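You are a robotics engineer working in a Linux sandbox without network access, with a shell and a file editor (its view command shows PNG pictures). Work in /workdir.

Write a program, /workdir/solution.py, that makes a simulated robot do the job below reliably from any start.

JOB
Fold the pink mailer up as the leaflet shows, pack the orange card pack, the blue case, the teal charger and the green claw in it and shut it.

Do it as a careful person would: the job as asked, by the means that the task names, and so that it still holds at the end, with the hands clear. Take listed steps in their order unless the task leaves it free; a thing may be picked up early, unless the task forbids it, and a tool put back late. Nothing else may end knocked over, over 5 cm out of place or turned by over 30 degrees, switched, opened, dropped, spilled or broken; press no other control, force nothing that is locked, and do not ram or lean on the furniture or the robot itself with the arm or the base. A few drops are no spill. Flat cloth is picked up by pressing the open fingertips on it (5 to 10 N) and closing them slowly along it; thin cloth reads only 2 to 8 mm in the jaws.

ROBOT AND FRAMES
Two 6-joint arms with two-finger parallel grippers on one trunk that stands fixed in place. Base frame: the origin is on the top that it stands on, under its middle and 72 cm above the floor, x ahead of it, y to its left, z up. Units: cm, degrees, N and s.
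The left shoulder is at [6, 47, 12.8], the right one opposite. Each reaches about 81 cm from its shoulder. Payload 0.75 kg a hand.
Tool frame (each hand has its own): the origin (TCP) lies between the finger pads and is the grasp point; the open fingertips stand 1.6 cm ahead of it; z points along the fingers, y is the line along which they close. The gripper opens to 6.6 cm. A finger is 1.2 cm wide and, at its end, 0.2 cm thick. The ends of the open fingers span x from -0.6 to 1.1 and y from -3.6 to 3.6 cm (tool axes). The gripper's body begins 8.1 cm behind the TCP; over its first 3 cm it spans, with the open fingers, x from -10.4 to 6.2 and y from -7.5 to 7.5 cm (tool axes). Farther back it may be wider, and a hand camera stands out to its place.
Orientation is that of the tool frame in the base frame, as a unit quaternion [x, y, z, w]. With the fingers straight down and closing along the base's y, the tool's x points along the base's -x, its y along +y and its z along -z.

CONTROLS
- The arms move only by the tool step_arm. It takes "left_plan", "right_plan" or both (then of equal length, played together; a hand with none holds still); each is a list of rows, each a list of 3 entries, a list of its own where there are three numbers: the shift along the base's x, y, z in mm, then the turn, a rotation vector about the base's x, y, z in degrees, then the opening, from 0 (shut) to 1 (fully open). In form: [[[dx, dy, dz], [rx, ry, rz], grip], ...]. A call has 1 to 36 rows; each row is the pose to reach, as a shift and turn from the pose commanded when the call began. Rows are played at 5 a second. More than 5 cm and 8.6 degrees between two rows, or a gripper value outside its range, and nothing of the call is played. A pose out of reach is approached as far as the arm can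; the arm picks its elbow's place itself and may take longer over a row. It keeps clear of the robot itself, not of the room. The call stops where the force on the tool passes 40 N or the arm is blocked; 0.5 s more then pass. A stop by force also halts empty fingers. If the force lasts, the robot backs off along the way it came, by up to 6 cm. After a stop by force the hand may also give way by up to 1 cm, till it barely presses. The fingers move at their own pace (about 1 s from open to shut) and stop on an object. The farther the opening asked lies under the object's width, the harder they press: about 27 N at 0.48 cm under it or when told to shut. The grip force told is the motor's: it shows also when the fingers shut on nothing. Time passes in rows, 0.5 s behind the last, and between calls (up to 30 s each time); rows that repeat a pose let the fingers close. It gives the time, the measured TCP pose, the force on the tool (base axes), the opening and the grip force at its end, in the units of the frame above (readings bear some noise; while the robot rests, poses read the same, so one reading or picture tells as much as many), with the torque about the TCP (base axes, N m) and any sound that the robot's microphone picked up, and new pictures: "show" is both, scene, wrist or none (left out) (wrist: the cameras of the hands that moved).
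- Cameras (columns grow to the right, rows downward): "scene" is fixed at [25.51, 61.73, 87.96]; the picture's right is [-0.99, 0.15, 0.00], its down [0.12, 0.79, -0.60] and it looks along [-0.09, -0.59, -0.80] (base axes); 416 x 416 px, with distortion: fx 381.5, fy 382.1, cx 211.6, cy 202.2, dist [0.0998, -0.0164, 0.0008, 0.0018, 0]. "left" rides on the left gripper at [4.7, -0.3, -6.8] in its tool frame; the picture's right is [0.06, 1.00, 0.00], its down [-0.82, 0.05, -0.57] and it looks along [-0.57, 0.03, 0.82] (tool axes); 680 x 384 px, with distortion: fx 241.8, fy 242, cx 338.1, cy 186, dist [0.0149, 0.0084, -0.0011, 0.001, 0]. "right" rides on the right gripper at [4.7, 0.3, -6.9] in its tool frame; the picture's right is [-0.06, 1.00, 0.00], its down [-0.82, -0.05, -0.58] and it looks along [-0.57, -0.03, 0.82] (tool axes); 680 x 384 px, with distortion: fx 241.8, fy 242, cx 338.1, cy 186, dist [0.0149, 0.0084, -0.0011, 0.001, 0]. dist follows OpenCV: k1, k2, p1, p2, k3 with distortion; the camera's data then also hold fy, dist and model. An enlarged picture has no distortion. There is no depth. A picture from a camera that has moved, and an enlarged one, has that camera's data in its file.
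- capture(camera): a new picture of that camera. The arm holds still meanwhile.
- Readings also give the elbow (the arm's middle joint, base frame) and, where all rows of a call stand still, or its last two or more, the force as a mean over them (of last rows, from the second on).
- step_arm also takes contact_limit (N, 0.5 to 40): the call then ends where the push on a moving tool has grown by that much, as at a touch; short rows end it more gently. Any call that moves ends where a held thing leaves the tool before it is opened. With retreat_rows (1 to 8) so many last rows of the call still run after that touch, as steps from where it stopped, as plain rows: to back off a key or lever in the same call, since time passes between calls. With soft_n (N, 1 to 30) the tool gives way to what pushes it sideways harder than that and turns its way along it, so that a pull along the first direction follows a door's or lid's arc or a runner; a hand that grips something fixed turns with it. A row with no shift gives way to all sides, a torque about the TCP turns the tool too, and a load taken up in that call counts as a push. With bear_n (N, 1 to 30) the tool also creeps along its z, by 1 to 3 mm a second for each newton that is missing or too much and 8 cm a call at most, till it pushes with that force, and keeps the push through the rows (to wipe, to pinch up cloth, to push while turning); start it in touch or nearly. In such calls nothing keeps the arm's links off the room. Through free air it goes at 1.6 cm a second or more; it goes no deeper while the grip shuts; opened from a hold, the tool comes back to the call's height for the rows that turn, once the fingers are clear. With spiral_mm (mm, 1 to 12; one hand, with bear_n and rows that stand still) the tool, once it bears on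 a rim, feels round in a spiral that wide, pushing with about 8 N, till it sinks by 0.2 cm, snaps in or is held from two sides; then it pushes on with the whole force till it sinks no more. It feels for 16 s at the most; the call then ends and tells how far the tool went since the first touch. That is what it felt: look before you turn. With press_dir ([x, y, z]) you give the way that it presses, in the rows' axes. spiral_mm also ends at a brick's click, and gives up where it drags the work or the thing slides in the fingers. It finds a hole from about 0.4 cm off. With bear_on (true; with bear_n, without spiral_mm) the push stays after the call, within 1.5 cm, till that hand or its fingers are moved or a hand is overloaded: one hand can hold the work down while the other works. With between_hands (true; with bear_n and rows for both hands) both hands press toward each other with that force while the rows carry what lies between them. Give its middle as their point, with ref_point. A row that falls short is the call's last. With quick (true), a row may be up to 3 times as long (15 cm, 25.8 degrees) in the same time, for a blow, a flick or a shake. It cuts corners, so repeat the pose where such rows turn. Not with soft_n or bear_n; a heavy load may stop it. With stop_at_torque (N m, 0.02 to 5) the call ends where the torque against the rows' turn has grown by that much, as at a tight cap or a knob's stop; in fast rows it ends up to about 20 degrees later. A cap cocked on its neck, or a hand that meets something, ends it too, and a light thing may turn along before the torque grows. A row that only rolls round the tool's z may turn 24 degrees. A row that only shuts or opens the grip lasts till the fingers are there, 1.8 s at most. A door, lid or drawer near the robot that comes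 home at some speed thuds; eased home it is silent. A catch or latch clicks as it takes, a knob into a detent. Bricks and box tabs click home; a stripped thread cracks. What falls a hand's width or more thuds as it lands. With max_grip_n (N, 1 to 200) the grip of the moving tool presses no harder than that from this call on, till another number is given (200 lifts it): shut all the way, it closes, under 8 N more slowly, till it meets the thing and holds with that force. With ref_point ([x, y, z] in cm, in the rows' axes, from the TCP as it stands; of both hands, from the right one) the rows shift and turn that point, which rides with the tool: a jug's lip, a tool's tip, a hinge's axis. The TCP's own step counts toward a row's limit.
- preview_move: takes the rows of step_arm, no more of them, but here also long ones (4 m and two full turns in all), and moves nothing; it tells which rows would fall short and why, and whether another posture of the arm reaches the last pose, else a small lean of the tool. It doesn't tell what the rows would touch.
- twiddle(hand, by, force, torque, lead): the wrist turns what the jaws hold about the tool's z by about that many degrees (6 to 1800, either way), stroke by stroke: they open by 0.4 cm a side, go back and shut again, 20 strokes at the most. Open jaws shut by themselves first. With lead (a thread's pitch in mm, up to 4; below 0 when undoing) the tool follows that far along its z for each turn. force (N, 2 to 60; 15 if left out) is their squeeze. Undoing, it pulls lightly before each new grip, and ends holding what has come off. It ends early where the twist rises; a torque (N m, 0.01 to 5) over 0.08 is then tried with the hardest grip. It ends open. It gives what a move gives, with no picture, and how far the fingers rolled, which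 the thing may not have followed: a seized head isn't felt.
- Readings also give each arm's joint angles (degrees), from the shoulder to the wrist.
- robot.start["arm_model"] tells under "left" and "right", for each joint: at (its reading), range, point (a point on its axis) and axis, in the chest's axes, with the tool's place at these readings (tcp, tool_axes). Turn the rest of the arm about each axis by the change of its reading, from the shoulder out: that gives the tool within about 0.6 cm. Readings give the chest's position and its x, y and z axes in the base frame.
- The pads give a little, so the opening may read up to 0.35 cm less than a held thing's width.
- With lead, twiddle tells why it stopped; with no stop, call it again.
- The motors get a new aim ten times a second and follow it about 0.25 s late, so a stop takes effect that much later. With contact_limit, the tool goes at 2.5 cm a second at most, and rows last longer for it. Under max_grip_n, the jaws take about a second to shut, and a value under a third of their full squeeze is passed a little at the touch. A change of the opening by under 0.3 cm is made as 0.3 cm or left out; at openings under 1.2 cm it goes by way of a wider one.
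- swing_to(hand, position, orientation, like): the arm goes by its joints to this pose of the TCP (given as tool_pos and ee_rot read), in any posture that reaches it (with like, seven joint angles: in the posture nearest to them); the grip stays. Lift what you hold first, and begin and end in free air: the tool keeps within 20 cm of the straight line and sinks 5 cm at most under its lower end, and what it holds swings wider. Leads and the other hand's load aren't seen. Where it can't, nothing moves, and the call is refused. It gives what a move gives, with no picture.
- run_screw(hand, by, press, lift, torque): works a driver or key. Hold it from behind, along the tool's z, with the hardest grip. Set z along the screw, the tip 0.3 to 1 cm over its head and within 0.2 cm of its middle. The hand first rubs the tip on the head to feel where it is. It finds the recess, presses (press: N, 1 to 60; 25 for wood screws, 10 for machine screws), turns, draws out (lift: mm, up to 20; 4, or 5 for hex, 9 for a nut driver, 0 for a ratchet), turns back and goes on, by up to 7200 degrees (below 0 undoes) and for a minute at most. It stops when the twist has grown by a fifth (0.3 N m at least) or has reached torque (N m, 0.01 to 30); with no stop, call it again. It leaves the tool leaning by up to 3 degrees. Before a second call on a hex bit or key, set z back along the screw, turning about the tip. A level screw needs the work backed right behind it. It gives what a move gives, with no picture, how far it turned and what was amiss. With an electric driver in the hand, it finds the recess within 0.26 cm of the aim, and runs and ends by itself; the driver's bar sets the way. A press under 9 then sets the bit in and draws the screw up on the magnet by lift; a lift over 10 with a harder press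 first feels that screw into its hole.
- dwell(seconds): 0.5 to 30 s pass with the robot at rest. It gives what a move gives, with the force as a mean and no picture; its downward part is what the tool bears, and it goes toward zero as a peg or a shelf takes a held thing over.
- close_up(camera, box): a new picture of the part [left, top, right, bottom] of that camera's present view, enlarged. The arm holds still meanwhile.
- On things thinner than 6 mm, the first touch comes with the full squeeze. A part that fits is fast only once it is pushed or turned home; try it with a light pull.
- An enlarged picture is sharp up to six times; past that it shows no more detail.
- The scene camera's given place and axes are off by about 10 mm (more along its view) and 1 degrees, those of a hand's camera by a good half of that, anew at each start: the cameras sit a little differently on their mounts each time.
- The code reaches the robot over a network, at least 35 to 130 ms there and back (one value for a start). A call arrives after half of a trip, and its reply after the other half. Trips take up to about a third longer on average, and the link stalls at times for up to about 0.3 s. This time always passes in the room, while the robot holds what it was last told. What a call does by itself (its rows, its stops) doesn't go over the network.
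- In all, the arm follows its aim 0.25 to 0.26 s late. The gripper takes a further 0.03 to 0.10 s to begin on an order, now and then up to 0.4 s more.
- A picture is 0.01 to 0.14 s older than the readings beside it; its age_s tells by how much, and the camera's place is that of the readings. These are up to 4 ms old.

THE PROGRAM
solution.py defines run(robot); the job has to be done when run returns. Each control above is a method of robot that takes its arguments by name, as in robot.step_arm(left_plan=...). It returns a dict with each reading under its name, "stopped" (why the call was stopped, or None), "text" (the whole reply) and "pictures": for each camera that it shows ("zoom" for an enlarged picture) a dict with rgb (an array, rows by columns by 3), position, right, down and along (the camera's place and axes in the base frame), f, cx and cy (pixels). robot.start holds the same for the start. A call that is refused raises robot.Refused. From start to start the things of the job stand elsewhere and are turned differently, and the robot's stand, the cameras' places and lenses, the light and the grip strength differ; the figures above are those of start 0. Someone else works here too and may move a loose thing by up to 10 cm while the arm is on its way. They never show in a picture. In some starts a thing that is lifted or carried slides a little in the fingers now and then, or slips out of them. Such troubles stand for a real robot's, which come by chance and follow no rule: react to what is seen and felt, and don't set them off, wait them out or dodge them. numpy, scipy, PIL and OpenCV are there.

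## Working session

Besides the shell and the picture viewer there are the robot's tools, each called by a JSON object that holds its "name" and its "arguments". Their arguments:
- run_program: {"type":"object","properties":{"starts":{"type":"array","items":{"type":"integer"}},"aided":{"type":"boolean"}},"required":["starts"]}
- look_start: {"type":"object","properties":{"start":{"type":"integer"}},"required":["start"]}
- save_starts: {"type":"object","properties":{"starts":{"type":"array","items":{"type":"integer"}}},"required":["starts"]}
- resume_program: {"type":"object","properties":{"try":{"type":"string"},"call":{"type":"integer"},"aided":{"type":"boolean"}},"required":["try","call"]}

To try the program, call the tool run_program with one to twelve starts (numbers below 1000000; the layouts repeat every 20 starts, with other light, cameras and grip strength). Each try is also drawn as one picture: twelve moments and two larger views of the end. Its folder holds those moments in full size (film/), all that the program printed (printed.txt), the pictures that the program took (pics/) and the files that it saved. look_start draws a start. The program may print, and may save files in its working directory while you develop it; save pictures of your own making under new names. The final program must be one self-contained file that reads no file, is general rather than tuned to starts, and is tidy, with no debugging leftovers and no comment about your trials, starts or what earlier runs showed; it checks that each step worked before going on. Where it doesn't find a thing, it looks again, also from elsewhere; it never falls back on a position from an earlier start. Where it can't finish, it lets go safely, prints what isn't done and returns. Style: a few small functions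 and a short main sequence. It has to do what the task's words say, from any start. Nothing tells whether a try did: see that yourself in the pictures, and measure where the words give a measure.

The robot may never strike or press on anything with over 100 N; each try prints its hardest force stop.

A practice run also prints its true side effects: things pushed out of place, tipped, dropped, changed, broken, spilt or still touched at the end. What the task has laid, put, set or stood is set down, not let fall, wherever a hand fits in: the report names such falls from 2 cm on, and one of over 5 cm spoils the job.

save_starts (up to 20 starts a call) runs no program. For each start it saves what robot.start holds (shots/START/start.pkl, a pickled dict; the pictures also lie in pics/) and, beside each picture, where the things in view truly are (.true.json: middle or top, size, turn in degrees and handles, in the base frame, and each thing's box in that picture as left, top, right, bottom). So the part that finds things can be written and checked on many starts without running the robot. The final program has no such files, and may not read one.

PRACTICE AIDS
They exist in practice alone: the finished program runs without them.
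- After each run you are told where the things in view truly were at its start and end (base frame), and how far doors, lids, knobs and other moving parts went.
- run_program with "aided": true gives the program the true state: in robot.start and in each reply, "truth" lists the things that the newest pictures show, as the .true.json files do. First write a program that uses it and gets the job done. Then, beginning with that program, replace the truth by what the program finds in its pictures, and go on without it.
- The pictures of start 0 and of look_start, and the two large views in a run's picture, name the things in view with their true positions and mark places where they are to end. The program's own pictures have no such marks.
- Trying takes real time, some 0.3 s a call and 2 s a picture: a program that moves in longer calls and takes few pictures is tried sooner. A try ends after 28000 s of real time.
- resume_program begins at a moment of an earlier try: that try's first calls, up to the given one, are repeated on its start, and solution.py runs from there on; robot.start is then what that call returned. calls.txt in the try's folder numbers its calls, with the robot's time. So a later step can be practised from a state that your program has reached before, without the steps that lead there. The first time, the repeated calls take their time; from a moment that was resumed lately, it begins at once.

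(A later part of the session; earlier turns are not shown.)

```bash
cd /workdir && ls && wc -l src/*.py && cat src/a_model.py src/b_arms.py
```

```text
an1.pkl
an1.py
an10.py
an11.py
an12.py
an2.pkl
an2.py
an3.py
an4.py
an5.py
an6.py
an7.py
an8.py
an9.py
blind.py
build.py
cl.sh
ctl.py
dbg.py
dev.py
dev_v1.py
e0.py
e1.py
e10.py
e11.py
e2.py
e3.py
e4.py
e5.py
e6.py
e7.py
e8.py
e9.py
ed.py
ev.sh
fake.py
fk.sh
fr.py
go.sh
kin.py
kin0.py
lib.py
lib0.py
log.pkl
marks.pkl
mont.py
no.py
pics
pl.py
rect.py
runs
see.py
sh.py
shots
show.py
sim
simlib.py
simrun.py
solution.py
src
src_v1
src_v2
src_v3
src_v4
st.py
start0
steps.py
t1.py
t10.py
t11.py
t12.py
t13.py
t14.py
t15.py
t2.py
t3.py
t4.py
t5.py
t6.py
t7.py
t8.py
t9.py
tr.py
v
  266 src/a_model.py
  183 src/b_arms.py
  259 src/c_see.py
  200 src/d_cell.py
  327 src/e_plan.py
  318 src/f_fold.py
  272 src/g_pack.py
   90 src/h_job.py
 1915 total
"""Fold the pink mailer, pack the four things in it and shut it.

Lengths are in cm and forces in N. Joint angles are in radians, all other angles in degrees.
"""
import re
from collections import namedtuple
from contextlib import contextmanager, suppress
from itertools import groupby, product
from typing import Callable, NamedTuple

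import cv2
import numpy as np
from scipy.ndimage import gaussian_filter1d, grey_erosion
from scipy.optimize import least_squares
from scipy.spatial.distance import cdist
from scipy.spatial.transform import Rotation


class Failed(Exception):
    """A step did not work."""


# ---------------------------------------------------------------- geometry

X, Y, Z = np.eye(3)


def unit(v):
    v = np.asarray(v, float)
    return v / (np.linalg.norm(v, axis=-1, keepdims=True) + 1e-12)


def turn(vector):
    """Rotation matrix of a rotation vector in degrees."""
    vector = np.asarray(vector, float)
    return Rotation.from_rotvec(vector.reshape(-1, 3), degrees=True).as_matrix().reshape(vector.shape + (3,))


def turn_of(R):
    return Rotation.from_matrix(R).as_rotvec(degrees=True)


def bearing_of(v):
    return np.degrees(np.arctan2(v[1], v[0]))


def sin(degrees):
    return np.sin(np.radians(degrees))


def cos(degrees):
    return np.cos(np.radians(degrees))


# ---------------------------------------------------------------- the arms

HANDS = LEFT, RIGHT = 'left', 'right'
OTHER = {LEFT: RIGHT, RIGHT: LEFT}
SHOULDER = {LEFT: np.array([6, 47, 12.8]), RIGHT: np.array([6, -47, 12.8])}
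UPPER_ARM, CRANK, FOREARM, WRIST = 30.59, np.radians(11.22), 30.0, 19.98
LINKS = np.array([0 * Z, UPPER_ARM * (np.sin(CRANK) * X + np.cos(CRANK) * Z), FOREARM * Z, 0 * Z, WRIST * Z, 0 * Z])
AXES = np.array([Z, Y, Y, Z, Y, Z])
TIP = np.array([0.3, 0, 1.6])       # midway between the fingertips, in the tool frame
OPEN = 6.6
FLIPS = 1, -1                       # the hand works the same when it is rolled by half a turn
# The joints keep to these angles: inside their range, off a straight or folded elbow and off a straight wrist.
LOWEST, HIGHEST = np.radians([[-150, -95, 37, -166, 10, -166], [150, 66, 155, 166, 121, 166]])

# Balls (x, y, z, radius; from TIP) that cover one shut finger, and the rest of the hand.
FINGER = np.array([[0, .1, -.4, .4], [0, .5, -2, 1.1], [-.2, 1, -4, 1.7], [-.4, 1.5, -6.5, 2.4]])
PALM = np.array([[-.2, y, -10.2, 2] for y in (-6, -3, 0, 3, 6)]
                + [[4.3, 0, -9.5, 2], [-5, 0, -13, 3], [-8.2, 0, -12.8, 3.2], [0, 0, -14, 3.4], [0, 0, -18, 3.4], [0, 0, -21.6, 3.6]])

# Where a hand is to be: its TIP, the tool's axes (columns), the opening, the force it pushes with,
# how far it moves in one row on the way there, the seconds it stays, and how hard it may squeeze.
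CREEP, SLOW, STEADY, BRISK = .2, .5, 1.2, 2
Pose = namedtuple('Pose', 'tip R gap force step pause squeeze', defaults=[0 * Z, STEADY, 0, 200])


def pointing(bearing, tilt, roll=0):
    """Tool axes, tilted from straight down toward the bearing. At roll 0 the fingertips are level, at 90 one is above the other."""
    return turn(bearing * Z) @ turn((180 - tilt) * Y) @ turn(roll * Z)


def chain(hand, q):
    """The points and axes of the six joints (the last point is the TCP), and the tool's axes."""
    R, p, points, axes = np.eye(3), SHOULDER[hand] + 0 * q[..., :3], [], []
    for i in range(6):
        R = R @ turn(np.degrees(q[..., i, None]) * AXES[i])
        points.append(p)
        axes.append(R @ AXES[i])
        p = p + R @ LINKS[i]
    return np.stack(points, -2), np.stack(axes, -2), R


def tip_of(hand, q):
    points, _, R = chain(hand, q)
    return points[..., 5, :] + R @ TIP, R


def joints_for(hand, tip, R):
    """Joint angles with the elbow up; out of reach the arm is stretched."""
    wrist = tip - R @ (TIP + WRIST * Z) - SHOULDER[hand]
    bend = np.arccos(np.clip(((wrist ** 2).sum(-1) - UPPER_ARM ** 2 - FOREARM ** 2) / (2 * UPPER_ARM * FOREARM), -1, 1))
    lean = (np.arctan2(np.hypot(wrist[..., 0], wrist[..., 1]), wrist[..., 2])
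            - np.arctan2(FOREARM * np.sin(bend), UPPER_ARM + FOREARM * np.cos(bend)))
    swing = np.arctan2(wrist[..., 1], wrist[..., 0])
    M = turn(-np.degrees(lean + bend)[..., None] * Y) @ turn(-np.degrees(swing)[..., None] * Z) @ R
    return np.stack([swing, lean - CRANK, bend + CRANK, np.arctan2(M[..., 1, 2], M[..., 0, 2]),
                     np.arccos(np.clip(M[..., 2, 2], -1, 1)), np.arctan2(M[..., 2, 1], -M[..., 2, 0])], -1)


def leeway(q):
    """Degrees left to the nearest joint limit, or till the wrist comes over the shoulder."""
    return np.minimum(np.degrees(np.minimum(q - LOWEST, HIGHEST - q)).min(-1), np.degrees(q[..., 1] + q[..., 2] / 2) - 5)


def hand_balls(tip, R, gap):
    """Balls that cover a hand (or one in each of several poses): eight for the fingers, then the rest."""
    finger = FINGER + [0, gap / 2, 0, 0]
    local = np.vstack([finger, finger * [1, -1, 1, 1], PALM])
    centres = tip[..., None, :] + local[:, :3] @ R.swapaxes(-1, -2)
    return np.concatenate([centres, local[:, 3:] + 0 * centres[..., :1]], -1)


def arm_balls(hand, q, gap):
    """Like hand_balls for the postures q, followed by balls for the forearm and the upper arm."""
    points, axes, R = chain(hand, q)
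    shoulder, elbow, wrist = (points[..., [joint], :] for joint in (1, 2, 4))
    share, corner = np.linspace(0, 1, 7)[1:, None], elbow - np.cross(axes[..., [1], :], elbow - shoulder) * np.sin(CRANK)
    centres = np.concatenate([a + (b - a) * share for a, b in ((wrist, elbow), (shoulder, corner))], -2)
    links = np.concatenate([centres, 3.6 + 0 * centres[..., :1]], -1)
    return np.concatenate([hand_balls(points[..., 5, :] + R @ TIP, R, gap), links], -2)


def in_parts(function, rows):
    """The function's results for many rows, worked out a few at a time."""
    return np.concatenate([function(part) for part in np.array_split(rows, 1 + len(rows) // 500)])


def distance(balls, others):
    """The least distance of each ball from any of the others."""
    return in_parts(lambda part: (cdist(part[:, :3], others[:, :3]) - others[:, 3]).min(1) - part[:, 3], balls.reshape(-1, 4)).reshape(balls.shape[:-1])


def as_balls(points, radius):
    return np.c_[points, np.full(len(points), radius)]


POLE = np.array([[0, 0, 1, 5.2], [0, 0, 12, 2]])
ROUND_POLE = np.array([[0, 0, z, 6.8 if z < 20 else 5] for z in range(0, 60, 3)])      # the robot keeps its arms out of this
BASES = {hand: np.array([[x, y, 0, 10], [x, y, 12, 8], [x - 12, y, 2, 6]]) for hand, (x, y, _) in SHOULDER.items()}


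# ---------------------------------------------------------------- the mailer
# Its frame lies under the middle of its floor, with y toward the lid. Parts on the side +x end in '+'.

CARD = 0.3
WALL_Y, LID_Y, TUCK_Y = 6.66, 12.96, 25.94
EAR_X, OUTER_X, TOP_X, INNER_X, END_X, WING_X, WING_END = 10.5, 10.84, 17.13, 17.81, 23.83, 9.7, 15.03
SIDE = {1: '+', -1: '-'}
HALF_UP = 40        # where the back wall comes to rest until a side is locked

# The panel it hangs on, a point of that crease, the way from there into the panel, its outline on the flat blank.
Panel = namedtuple('Panel', 'parent crease outward outline')


def blank_panels():
    def both_sides(half):
        return half + [(-x, y) for x, y in half[::-1]]

    def side(outline, s, t=1):
        return [(s * x, t * y) for x, y in outline][::s * t]

    def band(half):
        return [(x, -y) for x, y in half] + half[::-1]

    ear = [(EAR_X, 6.99), (16.33, 6.99), (16.69, 7.38), (16.69, 11.13), (14.17, 12.5), (EAR_X, 12.77)]
    inner = band([(INNER_X, 6.38), (END_X, 6.06), (END_X, 4.7), (24.08, 4.5), (24.08, 2.5), (END_X, 2.3)])
    wing = [(WING_X, 13.27), (10.68, 13.46), (12.17, 14.33), (13.6, 16.06), (WING_END, 18.62), (WING_END, 23.3), (WING_X, 25.28)]
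    panels = {'floor': (None, 0, Z, both_sides([(OUTER_X, -WALL_Y), (OUTER_X, WALL_Y)])),
              'front': ('floor', WALL_Y, -Y, both_sides([(.4, -11.95), (.9, -12.35), (1.1, -LID_Y), (EAR_X, -LID_Y), (EAR_X, -WALL_Y)])),
              'back': ('floor', WALL_Y, Y, both_sides([(EAR_X, WALL_Y), (EAR_X, LID_Y)])),
              'lid': ('back', LID_Y, Y, both_sides([(WING_X, LID_Y), (WING_X, TUCK_Y)])),
              'tuck': ('lid', TUCK_Y, Y, both_sides([(9.19, TUCK_Y), (9.19, 29.7), (8.55, 30.98), (7.3, 31.6)]))}
    for s, n in SIDE.items():
        panels.update({'outer' + n: ('floor', OUTER_X, s * X, side(band([(OUTER_X, 6.78), (TOP_X, 6.78)]), s)),
                       'top' + n: ('outer' + n, TOP_X, s * X, side(band([(TOP_X, 6.38), (INNER_X, 6.38)]), s)),
                       'inner' + n: ('top' + n, INNER_X, s * X, side(inner, s)),
                       'front ear' + n: ('front', EAR_X, s * X, side(ear, s, -1)),
                       'back ear' + n: ('back', EAR_X, s * X, side(ear, s)),
                       'wing' + n: ('lid', WING_X, s * X, side(wing, s))})
    return {name: Panel(parent, at * way + CARD / 2 * Z, way, np.float32(outline))
            for name, (parent, at, way, outline) in panels.items()}


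PANELS = blank_panels()
SLOTS = [np.float32([(s * 10.145 + a * .225, t * 3.51 + b * 1.36) for a, b in ((-1, -1), (-1, 1), (1, 1), (1, -1))])
         for s in SIDE for t in SIDE]
CHART = np.zeros((800, 800), np.uint8)          # the panels' numbers from 1, on a grid of 1 mm
for number, panel in enumerate(PANELS.values(), 1):
    cv2.fillPoly(CHART, [np.int32(np.round(panel.outline * 10 + 400))], number)


def panel_at(flat):
    """Index of the panel at points of the flat blank, or -1."""
    cell = np.clip(np.round(flat[..., :2] * 10 + 400), 0, 799).astype(int)
    return CHART[cell[..., 1], cell[..., 0]].astype(int) - 1


def along(outline, step):
    """Points along an outline, and its outward normals there."""
    points, normals = [], []
    for a, b in zip(outline, np.roll(outline, -1, 0)):
        count = int(np.linalg.norm(b - a) / step)
        points += [[*(a + (b - a) * (i + .5) / count), 0] for i in range(count)]
        normals += [unit([b[1] - a[1], a[0] - b[0], 0])] * count
    return np.array(points), np.array(normals)


def panel_edges():
    """Points on the panels' edges, their outward normals, their panels and the panels creased to them (-1 at a cut)."""
    found, names = [], list(PANELS)
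    for index, outline in list(enumerate(p.outline for p in PANELS.values())) + [(0, slot) for slot in SLOTS]:
        points, normals = along(outline, .4)
        beyond = [b if b >= 0 and (names[index] == PANELS[names[b]].parent or names[b] == PANELS[names[index]].parent) else -1
                  for b in panel_at(points + .14 * normals)]
        found.append(np.c_[points + CARD / 2 * Z, normals, np.full(len(points), index), beyond])
    found = np.vstack(found)
    return found[:, :3], found[:, 3:6], *found[:, 6:].T.astype(int)


EDGE, EDGE_NORMAL, EDGE_PANEL, EDGE_BEYOND = panel_edges()
RIM = np.flatnonzero(EDGE_BEYOND < 0)[::3]
FACE = np.array([[x, y, CARD / 2] for x in np.arange(-23.25, 24, 1.5) for y in np.arange(-12, 32, 1.5)])
FACE = FACE[panel_at(FACE) >= 0]
FACE_PANEL = panel_at(FACE)


def flat_box(x, y, yaw):
    """The mailer's state: its place on the table, the angle of each crease, and how far it has tipped over backward."""
    return dict(dict.fromkeys(list(PANELS)[1:], 0.), x=x, y=y, yaw=yaw, tipped=0.)


def frames(box):
    """For each panel, the turn and shift from the flat blank to the base frame."""
    R, tipping = turn([box['yaw'] * Z, -box['tipped'] * X])
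    found = {'floor': (R @ tipping, [box['x'], box['y'], 0] + R @ (Y - tipping @ Y) * WALL_Y)}
    folds = turn([np.cross(p.outward, Z) * box[name] for name, p in PANELS.items() if p.parent])
    for (name, panel), fold in zip(list(PANELS.items())[1:], folds):
        R, shift = found[panel.parent]
        found[name] = R @ fold, R @ (panel.crease - fold @ panel.crease) + shift
    return tuple(map(np.array, zip(*found.values())))


def frame_of(box, name):
    return tuple(part[list(PANELS).index(name)] for part in frames(box))


def placed(frame, points, panels):
    return np.einsum('nij,nj->ni', frame[0][panels], points) + frame[1][panels]


def box_balls(box):
    frame = frames(box)
    return as_balls(np.vstack([placed(frame, FACE, FACE_PANEL), placed(frame, EDGE[RIM], EDGE_PANEL[RIM])]), CARD / 2)


# ---------------------------------------------------------------- moving

# Per joint: the sag under gravity (rad per N m), the lag that friction leaves, and the stiffness (N m per rad).
SAG = np.radians([0, .16, .11, .55, .35, 0])
LAG, LAG_PER_LOAD = np.radians([[.18, .55, .48, .25, .28, .22], [0, .07, 0, 0, 0, 0]])
STIFFNESS = np.array([160, 265, 227, 60, 60, 30.])
PARKED = {LEFT: np.radians([0, -22, 108, 0, 88, 0]), RIGHT: np.radians([0, -22, 108, 0, 88, 0])}

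Posture = namedtuple('Posture', 'q gap force', defaults=[0 * Z])


class Arms:
    """Moves the hands to true poses, making up for the joints' offsets, sag and friction."""

    def __init__(self, robot):
        self.robot = robot
        self.offset = {hand: np.zeros(6) for hand in HANDS}     # true angles minus read ones
        self.heading = {hand: np.zeros(6) for hand in HANDS}    # the way that each joint last moved
        self.reading, self.aim, self.sent = robot.start, {}, {}
        self.clicks, self.last_moved, self.adrift = 0, LEFT, True
        self.anchor()

    def anchor(self):
        """Rows count from the commanded pose, which is not told at the start or after a stop: command a known one."""
        for hand in HANDS * self.adrift:
            position, R = self.read_pose(hand)
            with suppress(self.robot.Refused):
                self.reading = self.robot.swing_to(hand=hand, position=(position + Z).tolist(), orientation=list(self.reading[hand + '_ee_rot']),
                                                   like=list(self.reading[hand + '_joint angles']))
            self.sent[hand] = position + Z, R
            self.aim[hand] = Posture(self.read(hand) + self.offset[hand], self.reading[hand + '_finger_gap'])
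        self.adrift = False

    def back_off(self):
        """Let go of whatever the hands hold and draw them back, the working hand first."""
        for hand in self.last_moved, OTHER[self.last_moved]:
            tip, R, gap, *_ = self.pose(hand)
            if gap > .08 and self.reading[hand + '_grasp_force'] > 3:
                gap = min(gap + 2, OPEN)
            away = tip + 7 * unit(.5 * Z - R[:, 2]) * (tip[2] < 15 or gap < OPEN - .2)
            for pose in Pose(tip, R, gap), Pose(away, R, gap, step=SLOW):
                with suppress(Failed):
                    self.follow(hand, [pose] * 2)
        self.anchor()

    def read_pose(self, hand):
        return np.array(self.reading[hand + '_tool_pos']), Rotation.from_quat(self.reading[hand + '_ee_rot']).as_matrix()

    def read(self, hand):
        position, R = self.read_pose(hand)
        return joints_for(hand, position + R @ TIP, R)

    def pose(self, hand):
        """Where the hand truly is."""
        return Pose(*tip_of(hand, self.read(hand) + self.offset[hand]), self.reading[hand + '_finger_gap'])

    def aimed(self, hand):
        return Pose(*tip_of(hand, self.aim[hand].q), *self.aim[hand][1:])

    def balls(self, hand):
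        return arm_balls(hand, *self.aim[hand][:2])

    def set_offset(self, hand, offset):
        self.aim[hand] = self.aim[hand]._replace(q=self.aim[hand].q + offset - self.offset[hand])
        self.offset[hand] = offset

    def command(self, hand, posture):
        """The pose to ask for so that the arm comes to this posture next."""
        points, axes, R = chain(hand, posture.q)
        weights = (8.8, points[2], 2), (5.9, points[4], 4), (8.8, (points[4] + points[5]) / 2, 6)
        gravity = sum(-weight / 100 * np.cross(axes, at - points)[:, 2] * (np.arange(6) < joints) for weight, at, joints in weights)
        push = np.cross(axes, points[5] + R @ TIP - points) @ posture.force / 100 / STIFFNESS
        self.heading[hand] = np.clip(self.heading[hand] + (posture.q - self.aim[hand].q + push / 2) / np.radians(.12), -1, 1)
        self.aim[hand] = posture
        points, _, R = chain(hand, posture.q - self.offset[hand] - SAG * gravity + push
                             + self.heading[hand] * (LAG + LAG_PER_LOAD * abs(gravity)))
        return points[5], R

    def send(self, rows, **options):
        """Send rows that give a position, axes and opening for each hand. Tells what went wrong, if anything."""
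        try:
            self.reading = self.robot.step_arm(**options, **{hand + '_plan': [
                [(10 * (p - self.sent[hand][0])).tolist(), turn_of(R @ self.sent[hand][1].T).tolist(), float(np.clip(gap / OPEN, 0, 1))]
                for p, R, gap in (row[hand] for row in rows)] for hand in rows[0]})
        except self.robot.Refused as refusal:
            return f'refused: {refusal}'
        self.sent.update({hand: row[:2] for hand, row in rows[-1].items()})
        self.clicks += str(self.reading.get('heard')).count('click')
        return self.reading['stopped'] or 'out of reach' in self.reading['text'] and 'a pose is out of reach'

    def play(self, tracks, **options):
        """Go through equally long lists of postures, five a second."""
        rows, last, self.last_moved = [], {hand: self.sent[hand] for hand in tracks}, list(tracks)[0]
        for postures in zip(*tracks.values()):
            now = {hand: self.command(hand, posture) for hand, posture in zip(tracks, postures)}
            steps = {hand: (now[hand][0] - last[hand][0], turn_of(now[hand][1] @ last[hand][1].T)) for hand in tracks}
            count = 1 + int(max(max(np.linalg.norm(s) / 4.9, np.linalg.norm(t) / 8.5) for s, t in steps.values()))
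            rows += [{hand: (last[hand][0] + s * share, turn(t * share) @ last[hand][1], self.aim[hand].gap)
                      for hand, (s, t) in steps.items()} for share in np.arange(1, count + 1) / count]
            last = now
        while rows:
            trouble = self.send(rows[:36], **options)
            rows = rows[self.get_over(trouble, tracks) if trouble else 36:]

    def get_over(self, trouble, moving):
        """After a stop both arms rest where they are. Card that shifts in the fingers is no reason to give up: tell the rows done."""
        aims, resting = dict(self.aim), {hand: (*self.sent[hand], self.aim[hand].gap) for hand in HANDS if hand not in moving}
        for hand in HANDS:
            self.aim[hand] = Posture(self.read(hand) + self.offset[hand], self.aim[hand].gap)
            self.heading[hand] = np.zeros(6)
            self.sent[hand] = self.command(hand, self.aim[hand])
        self.adrift = True
        if not (stop := re.search(r'row (\d+).*left the tool', trouble)):
            raise Failed(trouble)
        self.aim = aims
        if resting and (trouble := self.send([resting])):
            self.get_over(trouble, HANDS)
        return int(stop[1])

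    def move(self, paths, **options):
        """Go straight from pose to pose. The hands reach their nth poses together."""
        tracks, last = {hand: [] for hand in paths}, {hand: self.aimed(hand) for hand in paths}
        for poses in zip(*paths.values()):
            now = dict(zip(paths, poses))
            turns = {hand: turn_of(now[hand].R @ last[hand].R.T) for hand in paths}
            count = 1 + int(max(max(np.linalg.norm(now[hand].tip - last[hand].tip) / now[hand].step, np.linalg.norm(turns[hand]) / 7,
                                    abs(now[hand].gap - last[hand].gap) / 1.3) for hand in paths))
            for hand in paths:
                a, b = last[hand], now[hand]
                for share in np.arange(1, count + 1) / count:
                    q = joints_for(hand, a.tip + (b.tip - a.tip) * share, turn(turns[hand] * share) @ a.R)
                    tracks[hand].append(Posture(q, a.gap + (b.gap - a.gap) * share, a.force + (b.force - a.force) * share))
            last = now
        self.play(tracks, **options)

    def insist(self, hand, pose):
        """Stay for the pose's pause and push as hard as it takes to get there, up to the pose's force."""
        points, axes, _ = chain(hand, self.aim[hand].q)
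        way, push = unit(pose.force), np.linalg.norm(self.aim[hand].force)
        give = ((np.cross(axes, pose.tip - points) @ way) ** 2 / STIFFNESS).sum() / 100 + 1e-6
        for _ in range(pose.pause):
            self.move({hand: [pose._replace(force=push * way)] * 2})
            push = np.clip(push + .8 * (pose.tip - self.pose(hand).tip) @ way / give, 0, np.linalg.norm(pose.force))

    def follow(self, hand, path):
        for (pause, squeeze), poses in groupby(path, lambda pose: (pose.pause, pose.squeeze)):
            if pause:
                self.insist(hand, next(poses))
            else:
                self.move({hand: list(poses)}, max_grip_n=squeeze)


def joint_line(hand, a, b):
    """Rows that go straight from the posture a to b."""
    length = np.linalg.norm(np.diff(tip_of(hand, np.linspace(a, b, 7))[0], axis=0), axis=1).sum()
    return np.linspace(a, b, 2 + int(max(length / 4, np.degrees(np.linalg.norm(b - a)) / 8)))[1:]


def route(hand, start, goal, room):
    """Rows from start to goal that keep room(postures) up: two trees of postures grow at random until they meet."""
    def is_free(a, b):
        track = np.linspace(a, b, 3 + int(np.linalg.norm(b - a) / .06))
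        return (room(track) >= np.minimum(margin, (at_ends + 4 * cdist(track, [start, goal])).min(1))).all()

    def shortened(way):
        skip = next(n for n in range(len(way) - 1, 0, -1) if n == 1 or is_free(way[0], way[n]))
        return [*joint_line(hand, way[0], way[skip]), *(shortened(way[skip:]) if skip < len(way) - 1 else [])]

    at_ends, random, trees = room(np.array([start, goal])) - .3, np.random.default_rng(0), ([[start]], [[goal]])
    for count, margin in enumerate(np.linspace(2.5, .8, 2000)):
        mine, other = trees[count % 2], trees[1 - count % 2]
        branch = mine[random.integers(len(mine))]
        step = np.radians(random.normal([0, -12, 0, 0, 0, 0], [20, 20, 20, 30, 30, 30])) * random.uniform(.1, 1) * (count > 0)
        branch = branch + [np.clip(branch[-1] + step, LOWEST, HIGHEST)]
        if is_free(*branch[-2:]):
            mine.append(branch)
            nearest = min(other, key=lambda twig: np.linalg.norm(twig[-1] - branch[-1]))
            for twig in other[0], other[-1], nearest:
                if is_free(branch[-1], twig[-1]):
                    return shortened((branch + twig[::-1])[::1 - count % 2 * 2])
    raise Failed(f'no free way for the {hand} arm')
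```

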